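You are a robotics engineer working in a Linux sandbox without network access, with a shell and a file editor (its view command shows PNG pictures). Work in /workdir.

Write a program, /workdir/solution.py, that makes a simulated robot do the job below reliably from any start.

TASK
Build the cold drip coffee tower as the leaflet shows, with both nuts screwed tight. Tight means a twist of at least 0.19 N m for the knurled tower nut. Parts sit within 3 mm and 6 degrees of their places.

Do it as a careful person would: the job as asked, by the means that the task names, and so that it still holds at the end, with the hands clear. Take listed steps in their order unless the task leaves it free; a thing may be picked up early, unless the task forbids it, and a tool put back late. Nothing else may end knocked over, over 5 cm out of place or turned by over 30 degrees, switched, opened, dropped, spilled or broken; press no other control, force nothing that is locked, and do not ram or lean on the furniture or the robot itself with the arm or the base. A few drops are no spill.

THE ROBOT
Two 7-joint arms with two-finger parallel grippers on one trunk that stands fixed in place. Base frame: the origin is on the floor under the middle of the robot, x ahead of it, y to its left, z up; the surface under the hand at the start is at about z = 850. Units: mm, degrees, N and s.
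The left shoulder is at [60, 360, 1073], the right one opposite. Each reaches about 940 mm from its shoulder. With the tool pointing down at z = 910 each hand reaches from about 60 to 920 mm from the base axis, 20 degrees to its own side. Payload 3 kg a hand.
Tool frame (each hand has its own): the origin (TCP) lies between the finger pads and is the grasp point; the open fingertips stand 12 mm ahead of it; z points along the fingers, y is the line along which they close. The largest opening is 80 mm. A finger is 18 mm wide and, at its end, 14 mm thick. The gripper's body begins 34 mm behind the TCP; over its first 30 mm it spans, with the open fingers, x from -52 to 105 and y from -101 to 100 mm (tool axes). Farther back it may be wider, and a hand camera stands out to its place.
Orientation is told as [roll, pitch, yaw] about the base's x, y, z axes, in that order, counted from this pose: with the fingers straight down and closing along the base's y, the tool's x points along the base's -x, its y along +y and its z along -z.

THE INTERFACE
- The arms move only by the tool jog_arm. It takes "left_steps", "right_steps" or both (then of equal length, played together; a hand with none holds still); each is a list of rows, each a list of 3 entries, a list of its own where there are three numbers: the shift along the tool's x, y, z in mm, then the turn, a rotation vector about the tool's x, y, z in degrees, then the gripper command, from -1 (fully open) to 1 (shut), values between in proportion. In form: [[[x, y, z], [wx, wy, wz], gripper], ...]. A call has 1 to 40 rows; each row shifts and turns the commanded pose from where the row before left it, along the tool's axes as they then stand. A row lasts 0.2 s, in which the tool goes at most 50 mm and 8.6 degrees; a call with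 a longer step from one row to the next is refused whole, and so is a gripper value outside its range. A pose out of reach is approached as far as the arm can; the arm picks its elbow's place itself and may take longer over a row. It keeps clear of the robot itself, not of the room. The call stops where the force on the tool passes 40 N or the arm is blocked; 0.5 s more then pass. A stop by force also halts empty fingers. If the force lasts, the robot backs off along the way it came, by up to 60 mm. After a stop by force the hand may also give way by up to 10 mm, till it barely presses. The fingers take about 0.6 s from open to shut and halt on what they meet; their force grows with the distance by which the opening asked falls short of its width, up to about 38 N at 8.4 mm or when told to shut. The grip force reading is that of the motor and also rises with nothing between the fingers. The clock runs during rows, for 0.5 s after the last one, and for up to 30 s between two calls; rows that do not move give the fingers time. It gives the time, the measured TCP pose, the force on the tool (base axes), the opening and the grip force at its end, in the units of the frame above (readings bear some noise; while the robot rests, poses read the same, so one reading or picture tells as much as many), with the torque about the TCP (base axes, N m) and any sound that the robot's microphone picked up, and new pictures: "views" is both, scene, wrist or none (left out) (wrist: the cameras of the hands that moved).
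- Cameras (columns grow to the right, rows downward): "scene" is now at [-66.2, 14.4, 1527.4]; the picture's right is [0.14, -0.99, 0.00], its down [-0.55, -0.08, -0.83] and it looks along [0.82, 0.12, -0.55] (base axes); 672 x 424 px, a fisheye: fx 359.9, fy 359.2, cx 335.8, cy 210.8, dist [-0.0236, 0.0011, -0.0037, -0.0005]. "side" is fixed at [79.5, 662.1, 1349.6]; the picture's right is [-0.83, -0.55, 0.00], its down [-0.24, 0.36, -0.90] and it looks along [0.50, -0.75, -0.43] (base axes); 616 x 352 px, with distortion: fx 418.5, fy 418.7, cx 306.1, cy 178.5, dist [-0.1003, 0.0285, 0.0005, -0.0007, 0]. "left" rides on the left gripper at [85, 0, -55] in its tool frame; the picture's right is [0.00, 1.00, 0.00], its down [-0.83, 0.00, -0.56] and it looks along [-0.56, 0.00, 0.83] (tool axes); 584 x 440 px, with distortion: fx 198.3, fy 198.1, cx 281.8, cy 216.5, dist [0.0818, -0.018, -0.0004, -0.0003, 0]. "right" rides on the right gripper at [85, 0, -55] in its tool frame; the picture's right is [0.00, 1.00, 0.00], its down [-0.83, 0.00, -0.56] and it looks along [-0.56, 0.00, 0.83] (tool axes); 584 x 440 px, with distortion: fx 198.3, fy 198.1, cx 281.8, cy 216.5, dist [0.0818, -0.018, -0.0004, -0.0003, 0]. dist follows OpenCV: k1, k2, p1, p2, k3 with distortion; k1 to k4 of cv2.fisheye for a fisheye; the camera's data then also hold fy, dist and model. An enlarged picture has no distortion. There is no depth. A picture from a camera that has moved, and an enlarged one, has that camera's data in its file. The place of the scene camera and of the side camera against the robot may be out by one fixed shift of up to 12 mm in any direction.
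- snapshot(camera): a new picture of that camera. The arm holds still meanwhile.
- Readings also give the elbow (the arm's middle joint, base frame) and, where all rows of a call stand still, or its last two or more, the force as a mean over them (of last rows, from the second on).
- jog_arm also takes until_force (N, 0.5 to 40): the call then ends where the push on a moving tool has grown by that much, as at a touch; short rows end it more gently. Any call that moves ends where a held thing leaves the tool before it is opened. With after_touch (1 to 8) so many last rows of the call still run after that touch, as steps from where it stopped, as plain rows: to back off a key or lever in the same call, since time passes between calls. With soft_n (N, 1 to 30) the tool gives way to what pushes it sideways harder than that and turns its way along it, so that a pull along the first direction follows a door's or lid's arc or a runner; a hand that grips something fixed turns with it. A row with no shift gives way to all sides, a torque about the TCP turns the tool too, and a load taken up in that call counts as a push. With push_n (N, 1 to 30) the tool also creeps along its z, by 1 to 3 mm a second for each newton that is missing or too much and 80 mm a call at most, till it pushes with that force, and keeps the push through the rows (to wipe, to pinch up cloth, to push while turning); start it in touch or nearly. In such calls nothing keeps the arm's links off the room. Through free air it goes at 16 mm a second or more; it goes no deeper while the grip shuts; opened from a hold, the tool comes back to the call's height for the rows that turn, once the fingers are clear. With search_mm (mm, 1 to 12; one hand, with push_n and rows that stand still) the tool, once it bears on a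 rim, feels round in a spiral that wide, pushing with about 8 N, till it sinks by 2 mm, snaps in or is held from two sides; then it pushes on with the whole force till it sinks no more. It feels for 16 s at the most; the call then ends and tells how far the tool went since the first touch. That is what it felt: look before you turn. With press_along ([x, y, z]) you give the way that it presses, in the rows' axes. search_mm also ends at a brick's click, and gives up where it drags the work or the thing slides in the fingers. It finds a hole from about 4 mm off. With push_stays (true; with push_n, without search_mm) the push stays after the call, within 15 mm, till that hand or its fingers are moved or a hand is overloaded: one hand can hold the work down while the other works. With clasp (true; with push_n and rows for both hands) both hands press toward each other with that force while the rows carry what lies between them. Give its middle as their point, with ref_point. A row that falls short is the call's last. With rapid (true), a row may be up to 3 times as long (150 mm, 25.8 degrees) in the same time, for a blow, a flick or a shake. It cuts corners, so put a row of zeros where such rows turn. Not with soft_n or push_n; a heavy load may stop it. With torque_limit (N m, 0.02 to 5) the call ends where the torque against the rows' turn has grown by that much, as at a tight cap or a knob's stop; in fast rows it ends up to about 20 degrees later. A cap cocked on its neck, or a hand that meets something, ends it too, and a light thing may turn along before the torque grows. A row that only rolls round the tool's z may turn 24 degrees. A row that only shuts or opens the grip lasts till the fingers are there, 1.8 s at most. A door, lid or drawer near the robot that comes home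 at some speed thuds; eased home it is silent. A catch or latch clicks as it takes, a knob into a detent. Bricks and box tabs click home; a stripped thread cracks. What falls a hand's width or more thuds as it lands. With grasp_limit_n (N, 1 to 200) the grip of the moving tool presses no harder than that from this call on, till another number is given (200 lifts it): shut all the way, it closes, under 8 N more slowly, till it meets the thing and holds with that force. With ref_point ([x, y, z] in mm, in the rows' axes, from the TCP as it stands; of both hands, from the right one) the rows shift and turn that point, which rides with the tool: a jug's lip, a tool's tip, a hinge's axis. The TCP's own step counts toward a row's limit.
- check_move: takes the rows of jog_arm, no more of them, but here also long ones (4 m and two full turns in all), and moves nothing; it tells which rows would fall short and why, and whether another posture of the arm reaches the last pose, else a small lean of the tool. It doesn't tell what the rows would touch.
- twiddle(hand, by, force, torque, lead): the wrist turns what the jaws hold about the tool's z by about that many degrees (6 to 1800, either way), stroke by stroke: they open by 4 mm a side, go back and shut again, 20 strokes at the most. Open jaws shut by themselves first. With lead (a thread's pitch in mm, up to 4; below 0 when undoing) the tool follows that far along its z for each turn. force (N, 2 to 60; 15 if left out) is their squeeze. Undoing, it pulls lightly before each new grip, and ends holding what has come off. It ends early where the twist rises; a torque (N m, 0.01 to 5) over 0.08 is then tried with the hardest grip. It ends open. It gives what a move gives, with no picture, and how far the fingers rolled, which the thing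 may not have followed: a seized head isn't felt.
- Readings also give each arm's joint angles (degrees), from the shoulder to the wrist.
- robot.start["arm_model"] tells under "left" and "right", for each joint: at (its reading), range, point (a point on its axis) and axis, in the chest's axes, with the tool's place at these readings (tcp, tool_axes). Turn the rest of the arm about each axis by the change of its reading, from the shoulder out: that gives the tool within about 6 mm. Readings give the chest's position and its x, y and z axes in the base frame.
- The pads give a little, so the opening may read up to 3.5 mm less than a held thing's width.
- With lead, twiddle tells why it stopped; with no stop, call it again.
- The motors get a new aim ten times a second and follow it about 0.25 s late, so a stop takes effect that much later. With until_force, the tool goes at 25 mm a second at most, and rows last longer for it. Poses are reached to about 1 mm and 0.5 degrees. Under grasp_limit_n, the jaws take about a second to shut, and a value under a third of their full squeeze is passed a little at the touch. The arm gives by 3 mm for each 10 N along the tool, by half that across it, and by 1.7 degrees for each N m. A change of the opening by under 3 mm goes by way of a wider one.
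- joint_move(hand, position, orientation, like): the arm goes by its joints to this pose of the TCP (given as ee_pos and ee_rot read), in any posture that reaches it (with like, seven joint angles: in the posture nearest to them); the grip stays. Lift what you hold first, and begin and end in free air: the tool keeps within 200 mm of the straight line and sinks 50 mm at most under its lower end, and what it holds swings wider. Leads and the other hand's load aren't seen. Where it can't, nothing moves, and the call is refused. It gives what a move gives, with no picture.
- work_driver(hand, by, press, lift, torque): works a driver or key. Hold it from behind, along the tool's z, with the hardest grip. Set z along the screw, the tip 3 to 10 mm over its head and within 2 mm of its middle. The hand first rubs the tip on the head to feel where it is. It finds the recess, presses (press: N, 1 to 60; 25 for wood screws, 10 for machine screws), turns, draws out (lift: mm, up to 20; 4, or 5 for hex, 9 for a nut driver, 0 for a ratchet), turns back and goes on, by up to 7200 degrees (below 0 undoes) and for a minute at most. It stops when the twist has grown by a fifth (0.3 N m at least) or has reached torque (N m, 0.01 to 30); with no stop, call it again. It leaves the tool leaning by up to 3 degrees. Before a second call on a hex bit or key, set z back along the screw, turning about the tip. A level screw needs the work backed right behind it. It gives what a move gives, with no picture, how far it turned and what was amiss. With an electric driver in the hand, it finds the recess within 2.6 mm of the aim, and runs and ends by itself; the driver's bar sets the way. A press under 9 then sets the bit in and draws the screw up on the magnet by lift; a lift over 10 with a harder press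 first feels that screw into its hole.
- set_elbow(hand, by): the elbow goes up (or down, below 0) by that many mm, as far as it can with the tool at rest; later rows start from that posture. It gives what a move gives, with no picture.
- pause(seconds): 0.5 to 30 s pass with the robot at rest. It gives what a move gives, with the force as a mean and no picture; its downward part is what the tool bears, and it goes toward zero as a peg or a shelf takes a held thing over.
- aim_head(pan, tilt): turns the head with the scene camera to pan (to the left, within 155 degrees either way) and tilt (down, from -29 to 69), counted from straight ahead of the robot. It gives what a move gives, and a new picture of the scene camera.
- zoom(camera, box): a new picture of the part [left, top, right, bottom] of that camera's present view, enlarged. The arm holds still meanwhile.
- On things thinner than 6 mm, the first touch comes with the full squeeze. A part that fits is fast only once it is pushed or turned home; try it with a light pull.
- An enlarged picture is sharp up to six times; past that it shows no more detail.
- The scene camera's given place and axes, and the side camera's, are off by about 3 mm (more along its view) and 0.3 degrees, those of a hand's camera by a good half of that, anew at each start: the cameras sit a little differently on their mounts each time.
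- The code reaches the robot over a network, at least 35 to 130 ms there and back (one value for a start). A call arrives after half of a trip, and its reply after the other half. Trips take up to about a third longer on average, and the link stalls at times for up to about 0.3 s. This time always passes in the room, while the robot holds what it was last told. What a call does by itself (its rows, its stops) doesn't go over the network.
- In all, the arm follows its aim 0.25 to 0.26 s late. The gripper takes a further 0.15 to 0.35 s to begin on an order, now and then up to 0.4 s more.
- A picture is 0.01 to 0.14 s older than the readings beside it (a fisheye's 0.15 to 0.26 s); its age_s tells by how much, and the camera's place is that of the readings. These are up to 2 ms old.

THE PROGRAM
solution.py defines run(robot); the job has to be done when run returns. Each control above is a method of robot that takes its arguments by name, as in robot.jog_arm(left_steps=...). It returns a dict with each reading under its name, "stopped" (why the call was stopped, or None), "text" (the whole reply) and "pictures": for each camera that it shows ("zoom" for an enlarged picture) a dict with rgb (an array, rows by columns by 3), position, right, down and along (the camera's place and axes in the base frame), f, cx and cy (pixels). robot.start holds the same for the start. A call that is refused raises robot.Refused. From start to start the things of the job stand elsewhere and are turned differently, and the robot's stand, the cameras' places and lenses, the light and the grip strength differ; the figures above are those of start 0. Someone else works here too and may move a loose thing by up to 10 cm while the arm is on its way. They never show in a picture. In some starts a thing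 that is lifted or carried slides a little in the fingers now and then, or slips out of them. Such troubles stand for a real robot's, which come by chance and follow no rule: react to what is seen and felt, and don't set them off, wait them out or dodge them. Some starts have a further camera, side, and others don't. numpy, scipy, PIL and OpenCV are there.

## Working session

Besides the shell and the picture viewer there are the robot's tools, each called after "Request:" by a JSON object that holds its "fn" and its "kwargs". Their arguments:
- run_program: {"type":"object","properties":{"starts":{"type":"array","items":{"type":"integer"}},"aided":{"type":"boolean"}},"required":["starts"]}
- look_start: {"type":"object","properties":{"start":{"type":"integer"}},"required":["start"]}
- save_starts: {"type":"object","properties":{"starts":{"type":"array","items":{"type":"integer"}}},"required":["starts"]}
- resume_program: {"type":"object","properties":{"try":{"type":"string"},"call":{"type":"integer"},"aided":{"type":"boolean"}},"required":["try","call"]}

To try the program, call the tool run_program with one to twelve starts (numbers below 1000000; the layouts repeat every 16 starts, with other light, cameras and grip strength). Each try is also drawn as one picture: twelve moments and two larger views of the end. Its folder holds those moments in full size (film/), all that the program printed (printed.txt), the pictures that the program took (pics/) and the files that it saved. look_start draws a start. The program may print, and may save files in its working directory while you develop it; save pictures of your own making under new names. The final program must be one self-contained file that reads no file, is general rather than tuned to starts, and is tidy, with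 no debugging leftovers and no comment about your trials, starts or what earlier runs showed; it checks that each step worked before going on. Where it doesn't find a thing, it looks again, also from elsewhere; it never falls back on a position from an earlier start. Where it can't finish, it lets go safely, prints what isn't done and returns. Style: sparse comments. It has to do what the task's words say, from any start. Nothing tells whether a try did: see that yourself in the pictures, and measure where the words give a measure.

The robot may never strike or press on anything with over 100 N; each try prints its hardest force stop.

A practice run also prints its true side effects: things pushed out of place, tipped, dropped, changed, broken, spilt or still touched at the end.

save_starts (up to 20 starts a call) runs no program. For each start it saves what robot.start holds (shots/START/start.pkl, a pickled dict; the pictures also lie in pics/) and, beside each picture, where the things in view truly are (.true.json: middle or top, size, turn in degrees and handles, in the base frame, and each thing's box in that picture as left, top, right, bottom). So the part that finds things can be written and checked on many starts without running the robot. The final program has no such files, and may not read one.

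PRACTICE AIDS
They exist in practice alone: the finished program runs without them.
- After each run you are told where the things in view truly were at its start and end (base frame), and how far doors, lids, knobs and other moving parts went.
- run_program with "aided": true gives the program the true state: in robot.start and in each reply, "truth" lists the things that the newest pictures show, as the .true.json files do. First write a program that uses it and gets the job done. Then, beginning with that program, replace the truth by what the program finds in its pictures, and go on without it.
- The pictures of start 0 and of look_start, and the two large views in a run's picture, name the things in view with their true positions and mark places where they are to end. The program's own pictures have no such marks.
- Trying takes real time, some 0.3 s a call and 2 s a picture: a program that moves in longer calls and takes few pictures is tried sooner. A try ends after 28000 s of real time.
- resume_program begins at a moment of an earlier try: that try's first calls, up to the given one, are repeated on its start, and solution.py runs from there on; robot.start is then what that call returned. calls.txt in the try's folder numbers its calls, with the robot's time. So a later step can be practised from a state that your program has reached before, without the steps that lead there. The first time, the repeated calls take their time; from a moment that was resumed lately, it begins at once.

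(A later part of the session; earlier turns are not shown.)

```bash
cd /workdir; ls; wc -l src/*
```

```text
data
dev
keep
pics
runs
shots
solution.py
src
start0
  112 src/10_geometry.py
  127 src/20_chain.py
  204 src/30_shapes.py
  254 src/40_vision.py
  235 src/45_find.py
  131 src/50_arm.py
  275 src/60_plan.py
  532 src/70_job.py
 1870 total
```

```bash
cd /workdir; cat src/10_geometry.py src/20_chain.py src/30_shapes.py
```

```text
"""Builds the cold drip coffee tower. Units: mm, degrees, N. Poses are 4x4 matrices in the base frame."""
import itertools
from contextlib import suppress
from dataclasses import dataclass
from functools import cache, cached_property

import cv2
import numpy as np
from scipy.sparse.csgraph import dijkstra
from scipy.spatial import cKDTree
from scipy.spatial.transform import Rotation

X, Y, Z = np.eye(3)
COUNTER = 850
WORK_AREA = (270, -620), (1020, 620)


class Trouble(Exception):
    """A step did not work out."""


class Blocked(Trouble):
    """An arm cannot go where it should."""


# ---------------------------------------------------------------- geometry

def unit(v):
    v = np.asarray(v, float)
    return v / np.maximum(np.linalg.norm(v, axis=-1, keepdims=True), 1e-12)


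def norm(v):
    return np.sqrt(np.einsum('...i,...i', v, v))


def pose(p=(0, 0, 0), rot=None):
    T = np.eye(4)
    T[:3, 3] = p
    if rot is not None:
        T[:3, :3] = rot
    return T


def shift(x=0.0, y=0.0, z=0.0):
    return pose((x, y, z))


def turn(rotvec):
    return pose(rot=cv2.Rodrigues(np.radians(np.asarray(rotvec, float)))[0])


def rotvec(T):
    return Rotation.from_matrix(T[..., :3, :3]).as_rotvec(degrees=True)


def inv(T):
    return np.linalg.inv(T)


def apply(T, points):
    return np.asarray(points, float) @ T[:3, :3].T + T[:3, 3]


def blend(A, B, s):
    T = turn(s * rotvec(B @ inv(A))) @ A
    T[:3, 3] = (1 - s) * A[:3, 3] + s * B[:3, 3]
    return T


def wrap(angle, period=360):
    return (angle + period / 2) % period - period / 2


def heading(v):
    return np.degrees(np.arctan2(v[..., 1], v[..., 0]))


def lean(T):
    return np.degrees(np.arccos(np.clip(T[..., 2, 2], -1, 1)))


def circle(n):
    a = np.arange(n) * 2 * np.pi / n
    return np.stack([np.cos(a), np.sin(a), 0 * a], -1)


def corners(lo, hi):
    return np.array(list(itertools.product(*zip(lo, hi))), float)


def align(a, b):
    """The least turn that takes direction a to b."""
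    axis = np.cross(a, b)
    return turn(unit(axis) * np.degrees(np.arctan2(norm(axis), np.dot(a, b))))


def about(point, T):
    return pose(point) @ T @ pose(-np.asarray(point))


def thinned(points, grain):
    return points[np.unique(np.floor(points[:, :3] / grain) @ (1, 1e3, 1e6), return_index=True)[1]]


def as_balls(points, radius=0):
    return np.column_stack([points, np.full(len(points), float(radius))])


DOWN = pose(rot=np.diag([-1.0, 1.0, -1.0]))


# ---------------------------------------------------------------- the arm's shape and kinematics

HAND_BODY = np.array([
    [[-21, -102, -118], [21, 102, -34]], [[-29, -45, -115], [29, 45, -75]], [[-53, -17, -85], [-20, 17, -45]],
    [[74, -14, -89], [112, 14, -51]], [[20, -7, -102], [85, 7, -68]], [[-26, -92, -157], [26, 92, -113]]], float)
CAMERA_MOUNT = shift(85, 0, -55) @ turn(-34.216 * Y) @ turn(90 * Z)


def hand_boxes(width):
    """Boxes (low and high corner, tool frame) of the hand; the first two are the pads."""
    boxes = []
    for half, y0, y1, z0, z1 in ((9, 0, 14.5, -6, 12), (10, 9, 21, -16, -6), (10.5, 11, 26.5, -34, -16)):
        y0, y1 = y0 + width / 2, y1 + width / 2
        boxes += [[[-half, y0, z0], [half, y1, z1]], [[-half, -y1, z0], [half, -y0, z1]]]
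    return np.concatenate([boxes, HAND_BODY])


def hand_gap(tools, boxes, balls):
    """Least distance from the hand, at each tool pose, to the balls (x, y, z, radius)."""
    gaps = np.full(len(tools), 99.0)
    mid, half = (a.T[..., None].astype('f') for a in (boxes.mean(1), np.ptp(boxes, axis=1) / 2))
    centres, radii = np.ascontiguousarray(balls.T[:3], 'f'), balls[:, 3].astype('f')
    for i, T in enumerate(np.float32(tools)):
        p = T[:3, :3].T @ (centres - T[:3, 3:])
        near = (np.abs(p - np.float32([[30], [0], [-140]])) - radii < [[120], [135], [190]]).all(0)
        if near.any():
            p = np.ascontiguousarray(p[:, near])
            squares = (np.maximum(np.abs(p[:, None] - mid) - half, 0) ** 2).sum(0).min(0)
            wrist = np.maximum(np.hypot(*p[:2]) - 45, 0) ** 2 + np.maximum(np.abs(p[2] + 201) - 89, 0) ** 2
            gaps[i] = min(99, (np.sqrt(np.minimum(squares, wrist)) - radii[near]).min())
    return gaps


def segment_gap(a, b, points):
    """Distances (segments by points) from the segments a-b to the points."""
    ab = b - a
    rel = points[None] - a[:, None]
    s = np.clip(np.einsum('nmk,nk->nm', rel, ab) / (ab * ab).sum(1)[:, None], 0, 1)
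    return norm(rel - s[..., None] * ab[:, None])


class Chain:
    """Kinematics of one arm, for many postures at once."""

    def __init__(self, start, side):
        model, chest = start['arm_model'][side], pose(start['chest position'], np.transpose(start['chest axes']))
        self.at = np.array(model['at'])
        self.low, self.high = np.transpose(model['range'])
        self.points = apply(chest, model['point'])
        self.axes = unit(model['axis']) @ chest[:3, :3].T
        self.tool = chest @ pose(model['tcp'], Rotation.from_matrix(np.transpose(model['tool_axes'])).as_matrix())
        self.inward = 1 if side == 'right' else -1

    def forward(self, q):
        rot, origin = np.tile(np.eye(3), (len(q), 1, 1)), np.zeros((len(q), 3))
        points, axes = [], []
        for point, axis, angle in zip(self.points, self.axes, np.radians(q - self.at).T[..., None, None]):
            points.append(rot @ point + origin)
            axes.append(rot @ axis)
            K = np.cross(np.eye(3), axis)
            rot = rot @ (np.eye(3) + np.sin(angle) * K + (1 - np.cos(angle)) * (K @ K))
            origin = points[-1] - rot @ point
        T = np.tile(np.eye(4), (len(q), 1, 1))
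        T[:, :3, :3], T[:, :3, 3] = rot, origin
        return T @ self.tool, np.stack(points, 1), np.stack(axes, 1)

    def solve(self, q, goals, rounds=12):
        """The postures that least joint motion leads to from q, and whether they reach the goals."""
        q, miss = np.array(q, float), np.zeros(len(q))
        todo = np.arange(len(q))
        for _ in range(rounds):
            T, points, axes = self.forward(q[todo])
            spin = np.radians(rotvec(goals[todo, :3, :3] @ T[:, :3, :3].transpose(0, 2, 1)))
            error = np.hstack([(goals[todo, :3, 3] - T[:, :3, 3]) / 400, spin])
            J = np.concatenate([np.cross(axes, T[:, None, :3, 3] - points) / 400, axes], 2)
            step = (J @ np.linalg.solve(J.transpose(0, 2, 1) @ J + 1e-3 * np.eye(6), error[..., None]))[..., 0]
            q[todo] += np.degrees(step / np.maximum(1, np.abs(step).max(1, keepdims=True) / 0.5))
            miss[todo] = norm(error)
            todo = todo[miss[todo] > 1e-3]
            if not len(todo):
                break
        return q, miss < 3e-3

    def slack(self, q):
        """Degrees left before a joint's end or a stretched elbow."""
        return np.minimum(np.minimum(q - self.low, self.high - q).min(-1), 2 * (q[..., 3] - 36))

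    def postures(self, goals, swings=(0, 45, 85, -40)):
        """Postures with the elbow at several heights: the index of the goal that each reaches, and its joints."""
        index = np.repeat(np.arange(len(goals)), len(swings))
        swing = np.tile(swings, len(goals))
        wrists = goals[index, :3, 3] - 207 * goals[index, :3, 2] - self.points[0]
        q = np.tile([0.0, 15, 0, 95, 0, 75, 0], (len(index), 1))
        q[:, 0] = self.inward * heading(wrists)
        q += swing[:, None] * np.array([-0.7, 0, 1, 0, -0.4, 0, 0]) + np.abs(swing)[:, None] * np.eye(7)[1] * 0.3
        T, _, axes = self.forward(q)
        roll = heading(np.einsum('nki,nk->ni', T[:, :3, :3], goals[index, :3, 0]))
        q[:, 6] += roll * np.sign((axes[:, 6] * T[:, :3, 2]).sum(1))
        q, reached = self.solve(q, goals[index], 25)
        middle = (self.low + self.high) / 2
        q = middle + wrap(q - middle)
        good = reached & (self.slack(q) > 8)
        return index[good], q[good]

    def links(self, q):
        """The arm above the hand as capsules (ends and radius)."""
        _, points, axes = self.forward(q)
        shoulder, elbow, wrist = points[:, 1], points[:, 3], points[:, 5]
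        fore = axes[:, 4] * np.sign((axes[:, 4] * (wrist - elbow)).sum(1, keepdims=True))
        side = axes[:, 5] * self.inward
        return [(shoulder, elbow, 72), (elbow - 55 * axes[:, 3], elbow + 55 * axes[:, 3], 62),
                (wrist - 384 * fore, wrist - 225 * fore, 58), (wrist - 220 * fore + 45 * side, wrist + 80 * side, 50),
                (wrist - 12 * side, wrist + 85 * side, 57)]

    def arm_gap(self, q, balls, floor):
        gap = np.full(len(q), 99.0)
        for a, b, radius in self.links(q)[1:]:
            gap = np.minimum(gap, np.minimum(a[:, 2], b[:, 2]) - radius - floor)
            ends = np.vstack([a, b])
            reach = radius + 40 + balls[:, 3:]
            near = balls[((balls[:, :3] > ends.min(0) - reach) & (balls[:, :3] < ends.max(0) + reach)).all(1)]
            for i in range(0, len(q) if len(near) else 0, 200):
                d = segment_gap(a[i:i + 200], b[i:i + 200], near[:, :3]) - near[:, 3] - radius
                gap[i:i + 200] = np.minimum(gap[i:i + 200], d.min(1))
        return gap


# ---------------------------------------------------------------- shapes of the parts

def along_polygon(polygon, step):
    """Evenly spread points on a closed polygon, and its direction at each."""
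    sides = np.roll(polygon, -1, 0) - polygon
    ends = np.cumsum(norm(sides))
    count = max(8, int(ends[-1] / step))
    s = (np.arange(count) + 0.5) * ends[-1] / count
    i = np.searchsorted(ends, s)
    return polygon[i] + sides[i] - unit(sides[i]) * (ends[i] - s)[:, None], unit(sides[i])


def raised(points, z):
    return np.column_stack([points, np.full(len(points), float(z))])


class Stencil:
    """A filled polygon with holes, shrunk a little so that its own edge doesn't count as inside."""

    def __init__(self, polygons):
        self.low = polygons[0].min(0) - 1
        mask = np.zeros((5 * (polygons[0].max(0) + 1 - self.low)).astype(int)[::-1], np.uint8)
        cv2.fillPoly(mask, [np.rint(5 * (p - self.low)).astype(np.int32) for p in polygons], 1)
        self.mask = cv2.erode(mask, np.ones((3, 3))) > 0

    def covers(self, a, b):
        rows = np.clip(5 * (b - self.low[1]) + 0.5, 0, self.mask.shape[0] - 1).astype(int)
        columns = np.clip(5 * (a - self.low[0]) + 0.5, 0, self.mask.shape[1] - 1).astype(int)
        return self.mask[rows, columns]


class Turned:
    """A solid of revolution about z; the profile (radius, z) runs up the outside and down the inside."""

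    def __init__(self, tone, *profile):
        self.tone, self.profile = tone, np.array(profile, float)
        self.stencil = Stencil([self.profile - (self.profile[:, :1] == 0) * [1, 0]])
        spots = np.vstack([self.profile, along_polygon(self.profile, 6)[0]])
        self.skin = np.vstack([r * circle(4 * int(1 + r / 3.5)) + z * Z for r, z in spots if r > 0])
        self.bounds = np.array([self.skin.min(0), self.skin.max(0)])

    def inside(self, p):
        return self.stencil.covers(np.hypot(p[..., 0], p[..., 1]), p[..., 2])

    def edges(self, eye, step):
        points, tangents = [], []
        for (r, z), (r1, z1) in zip(self.profile, np.roll(self.profile, -1, 0)):
            if r > 0:
                ring = circle(max(10, int(2 * np.pi * r / step)))
                points.append(r * ring + z * Z)
                tangents.append(ring[:, [1, 0, 2]] * (-1, 1, 0))
            if abs(z1 - z) > 2.5 and r > 0:
                cosine = (r + (r1 - r) * (eye[2] - z) / (z1 - z)) / max(np.hypot(*eye[:2]), 1e-6)
                s = (np.arange(count := 1 + int(abs(z1 - z) / step))[:, None] + 0.5) / count
                for side in (-1, 1) if abs(cosine) < 1 else ():
                    angle = np.arctan2(eye[1], eye[0]) + side * np.arccos(cosine)
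                    out = np.array([np.cos(angle), np.sin(angle), 0])
                    line = (r1 - r) * out + (z1 - z) * Z
                    points.append(r * out + z * Z + s * line)
                    tangents.append(np.tile(unit(line), (count, 1)))
        return np.vstack(points), np.vstack(tangents)


class Plate:
    """An outline with holes, drawn out from one height to another."""

    def __init__(self, tone, heights, *polygons):
        self.tone, self.heights, self.polygons = tone, heights, [np.array(p, float) for p in polygons]
        self.stencil = Stencil(self.polygons)
        rim = self.edges(None, 5)[0]
        low, high = self.bounds = np.array([rim.min(0), rim.max(0)])
        grid = np.mgrid[low[0] + 3:high[0]:6, low[1] + 3:high[1]:6].reshape(2, -1)
        self.skin = np.vstack([rim, raised(grid.T[self.stencil.covers(*grid)], heights[1])])

    def inside(self, p):
        low, high = self.heights
        return self.stencil.covers(p[..., 0], p[..., 1]) & (p[..., 2] > low + 0.2) & (p[..., 2] < high - 0.2)

    def edges(self, eye, step):
        points, tangents = map(np.vstack, zip(*(along_polygon(p, step) for p in self.polygons)))
        return np.vstack([raised(points, z) for z in self.heights]), np.tile(raised(tangents, 0), (2, 1))


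class Shape:
    """A rigid thing made of solids, each given alone or with its pose."""

    def __init__(self, *solids):
        self.solids = [s if isinstance(s, tuple) else (s, np.eye(4)) for s in solids]
        self.skin = np.vstack([apply(T, s.skin) for s, T in self.solids])
        self.tones = list(dict.fromkeys(s.tone for s, _ in self.solids))
        self.height, self.radius = self.skin[:, 2].max(), norm(self.skin[:, :2]).max()
        self.middle = self.height / 2 * Z
        self.size = norm(self.skin - self.middle).max()

    def placed(self, T):
        return [(s, T @ own) for s, own in self.solids]

    def hides(self, points, eye):
        """Which of the points (own frame) it hides from the eye."""
        hidden = np.zeros(len(points), bool)
        for solid, T in self.solids:
            if solid.tone != 'glass':
                start, ray = apply(inv(T), points), unit(eye - points) @ T[:3, :3] + 1e-9
                a, b = (solid.bounds[:, None] - start) / ray
                enter, leave = np.maximum(np.minimum(a, b).max(1), 0.6), np.maximum(a, b).min(1)
                cut = (enter < leave) & ~hidden
                steps = np.linspace(enter[cut], leave[cut], 24, axis=1)[..., None]
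                hidden[cut] = solid.inside(start[cut, None] + steps * ray[cut, None]).any(1)
        return hidden

    def edges(self, eye, step):
        """Points on the edges and outlines that the eye (own frame) sees, and their directions."""
        found = [(T, *s.edges(apply(inv(T), eye), step)) for s, T in self.solids]
        points = np.vstack([apply(T, p) for T, p, _ in found])
        tangents = np.vstack([t @ T[:3, :3].T for T, _, t in found])
        shown = ~self.hides(points, eye)
        return points[shown], tangents[shown]


def arc(x, radius, first=0, last=345):
    a = np.radians(np.linspace(first, last, 1 + int((last - first) / 10)))
    return np.column_stack([x + radius * np.cos(a), radius * np.sin(a)])


def shelf(tone, hole):
    half = np.vstack([arc(ROD_X, 14, -90, 90), arc(0, 30, 27.8, 152.2)])
    return Shape(Plate(tone, (0, 10), np.vstack([half, -half]), arc(0, hole), arc(ROD_X, 4.8), arc(-ROD_X, 4.8)))


ROD_X, ROD_TOP, DECK = 62, 258, 24
TRAY, PEG_TOP = 8, 30
ROD = Turned('steel', (0, DECK), (4, DECK), (4, ROD_TOP - 2.4), (2.9, ROD_TOP), (0, ROD_TOP))
BASE = Shape(Plate('black', (4.2, DECK - 0.5), np.array([(1, 1), (-1, 1), (-1, -1), (1, -1)]) * (84.85, 49.85)),
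             Turned('brass', (30, DECK), (34, DECK), (34, 31), (31, 31), (30, 30)),
             (ROD, shift(ROD_X)), (ROD, shift(-ROD_X)))
NAME_PLATE = np.array([(x, -50, z) for x in range(-27, 28, 3) for z in (10, 14, 18)], float)
CARAFE = Shape(Turned('glass', (0, 0), (29, 0), (29, 72), (26, 72), (26, 4), (0, 4)))
FUNNEL = Shape(Turned('black', (5.3, 0), (25, 0), (25, 6), (29.4, 6), (29.4, 16), (5.3, 2)))
COLUMN = Shape(Turned('brass', (5.7, 0), (7.3, 0), (7.3, 100), (5.7, 100), (4.5, 98.8), (4.5, 1.2)))
DARK_SHELF, PALE_SHELF = shelf('walnut', 16), shelf('beech', 7.5)
SHELF_RESTS = np.array([(x * side, y, 0) for x in range(36, 45, 2) for y in range(-25, 26, 2) for side in (1, -1)])
GLASS = Shape(Turned('glass', (3.5, 0), (15, 0), (15, 10), (25, 10), (25, 72), (22, 72), (22, 14), (3.5, 14)))
FILTER = Shape(Turned('cream', (0, 0), (21, 0), (21, 4), (0, 4)),
               Turned('steel', (0, 4), (2.5, 4), (2.5, 38.5), (6, 38.5), (6, 48), (5, 49), (0, 49)))
SPREADER = Shape(Turned('steel', (0, 0), (21, 0), (21, 6), (26.3, 6), (26.3, 16), (25.3, 16), (19.5, 6), (19.5, 1.2),
                        (0, 1.2)))
NUT = Shape(Turned('brass', (4.5, 0), (12.7, 0), (12.9, 16.4), (11, 18.6), (0, 18.6), (0, 16), (4.5, 16)))
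VALVE_BODY = Shape(Turned('brass', (0, 0), (2, 0), (6.6, 8), (6.6, 24.5), (20, 24.5), (20, 33.5), (19, 34.5), (8, 34.5),
                          (8, 47), (7, 48), (0, 48)))
KNOB = Shape(Turned('black', (0, 0), (4.6, 0), (4.6, 9), (0, 9)))
KNOB_PLACE = shift(0, -26, 29.5) @ turn(90 * X)
VALVE = Shape(*VALVE_BODY.solids, *KNOB.placed(KNOB_PLACE))
BUNG = Shape(Turned('red', (8.3, 0.3), (13.9, 0.3), (13.9, 10.9), (12.8, 12), (9.3, 12), (8.3, 11)))
TANK = Shape(Turned('glass', (14.5, 0), (19, 0), (19, 12), (29, 12), (29, 38), (29, 58), (29, 78), (29, 92), (26, 92),
                    (26, 16), (14.5, 16)))
LID = Shape(Turned('walnut', (0, 0), (25.3, 0), (25.3, 7), (29.5, 7), (29.5, 11), (27.5, 13), (0, 13)),
            Turned('brass', (0, 13), (7.7, 13), (7.7, 25.3), (6, 27), (0, 27)))
HOLDER = Shape(Turned('shade', (0, 0), (12.7, 0), (12.7, 25), (7.7, 25), (0, 25)))


@dataclass(eq=False)
class Kind:
    name: str
    shape: Shape
    usual: float  # the merit of a clear sighting
    grips: tuple  # width and height of the places to hold it, the best first
    leans: tuple = ()  # how it can lie when it has fallen over
    period: int = 0  # the turn after which it looks the same; 0 if it is round
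    reversible: bool = False


KINDS = {kind.name: kind for kind in (
    Kind('base', BASE, 0.54, (), period=180),
    Kind('holder', HOLDER, 0.5, ()),
    Kind('carafe', CARAFE, 0.38, ((58, 61), (58, 66), (58, 38)), (90, 180)),
    Kind('funnel', FUNNEL, 0.54, ((58.8, 16.2), (58.8, 19), (58.8, 11), (58.8, 4)), (18, 180)),
    Kind('column', COLUMN, 0.53, ((14.6, 89), (14.6, 95), (14.6, 72)), (90,), reversible=True),
    Kind('dark shelf', DARK_SHELF, 0.5, ((60, 7), (60, 11), (60, 13)), period=180, reversible=True),
    Kind('pale shelf', PALE_SHELF, 0.6, ((60, 7), (60, 11), (60, 13)), period=180, reversible=True),
    Kind('grounds glass', GLASS, 0.31, ((50, 61), (50, 66), (50, 38)), (90, 180)),
    Kind('filter', FILTER, 0.5, ((12, 48), (12, 44)), (109,)),
    Kind('spreader', SPREADER, 0.5, ((52.6, 16.2), (52.6, 19), (52.6, 11), (52.6, 4)), (18, 180)),
    Kind('nut', NUT, 0.56, ((25.4, 13), (25.4, 16), (25.4, 19), (25.4, 9), (25.4, 4)), (24, 90, 180)),
    Kind('valve', VALVE, 0.47, ((16, 45), (16, 48), (16, 50), (40, 32), (13.2, 13)), (28, 53, 131, 180), period=360),
    Kind('bung', BUNG, 0.62, ((27.6, 11), (27.6, 13.5), (27.6, 16), (27.6, 6)), (24, 90), reversible=True),
    Kind('tank', TANK, 0.27, ((58, 81), (58, 86), (58, 50)), (90, 180)),
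    Kind('lid', LID, 0.5, ((15.4, 24), (15.4, 27.5), (59, 10)), (18, 147, 180)))}


@dataclass(eq=False)
class Part:
    kind: Kind
    pose: np.ndarray
    seat: np.ndarray = None  # its pose on the tower's base, once it is built in

    @property
    def middle(self):
        return apply(self.pose, self.kind.shape.middle)

    @property
    def skin(self):
        return apply(self.pose, self.kind.shape.skin)
```

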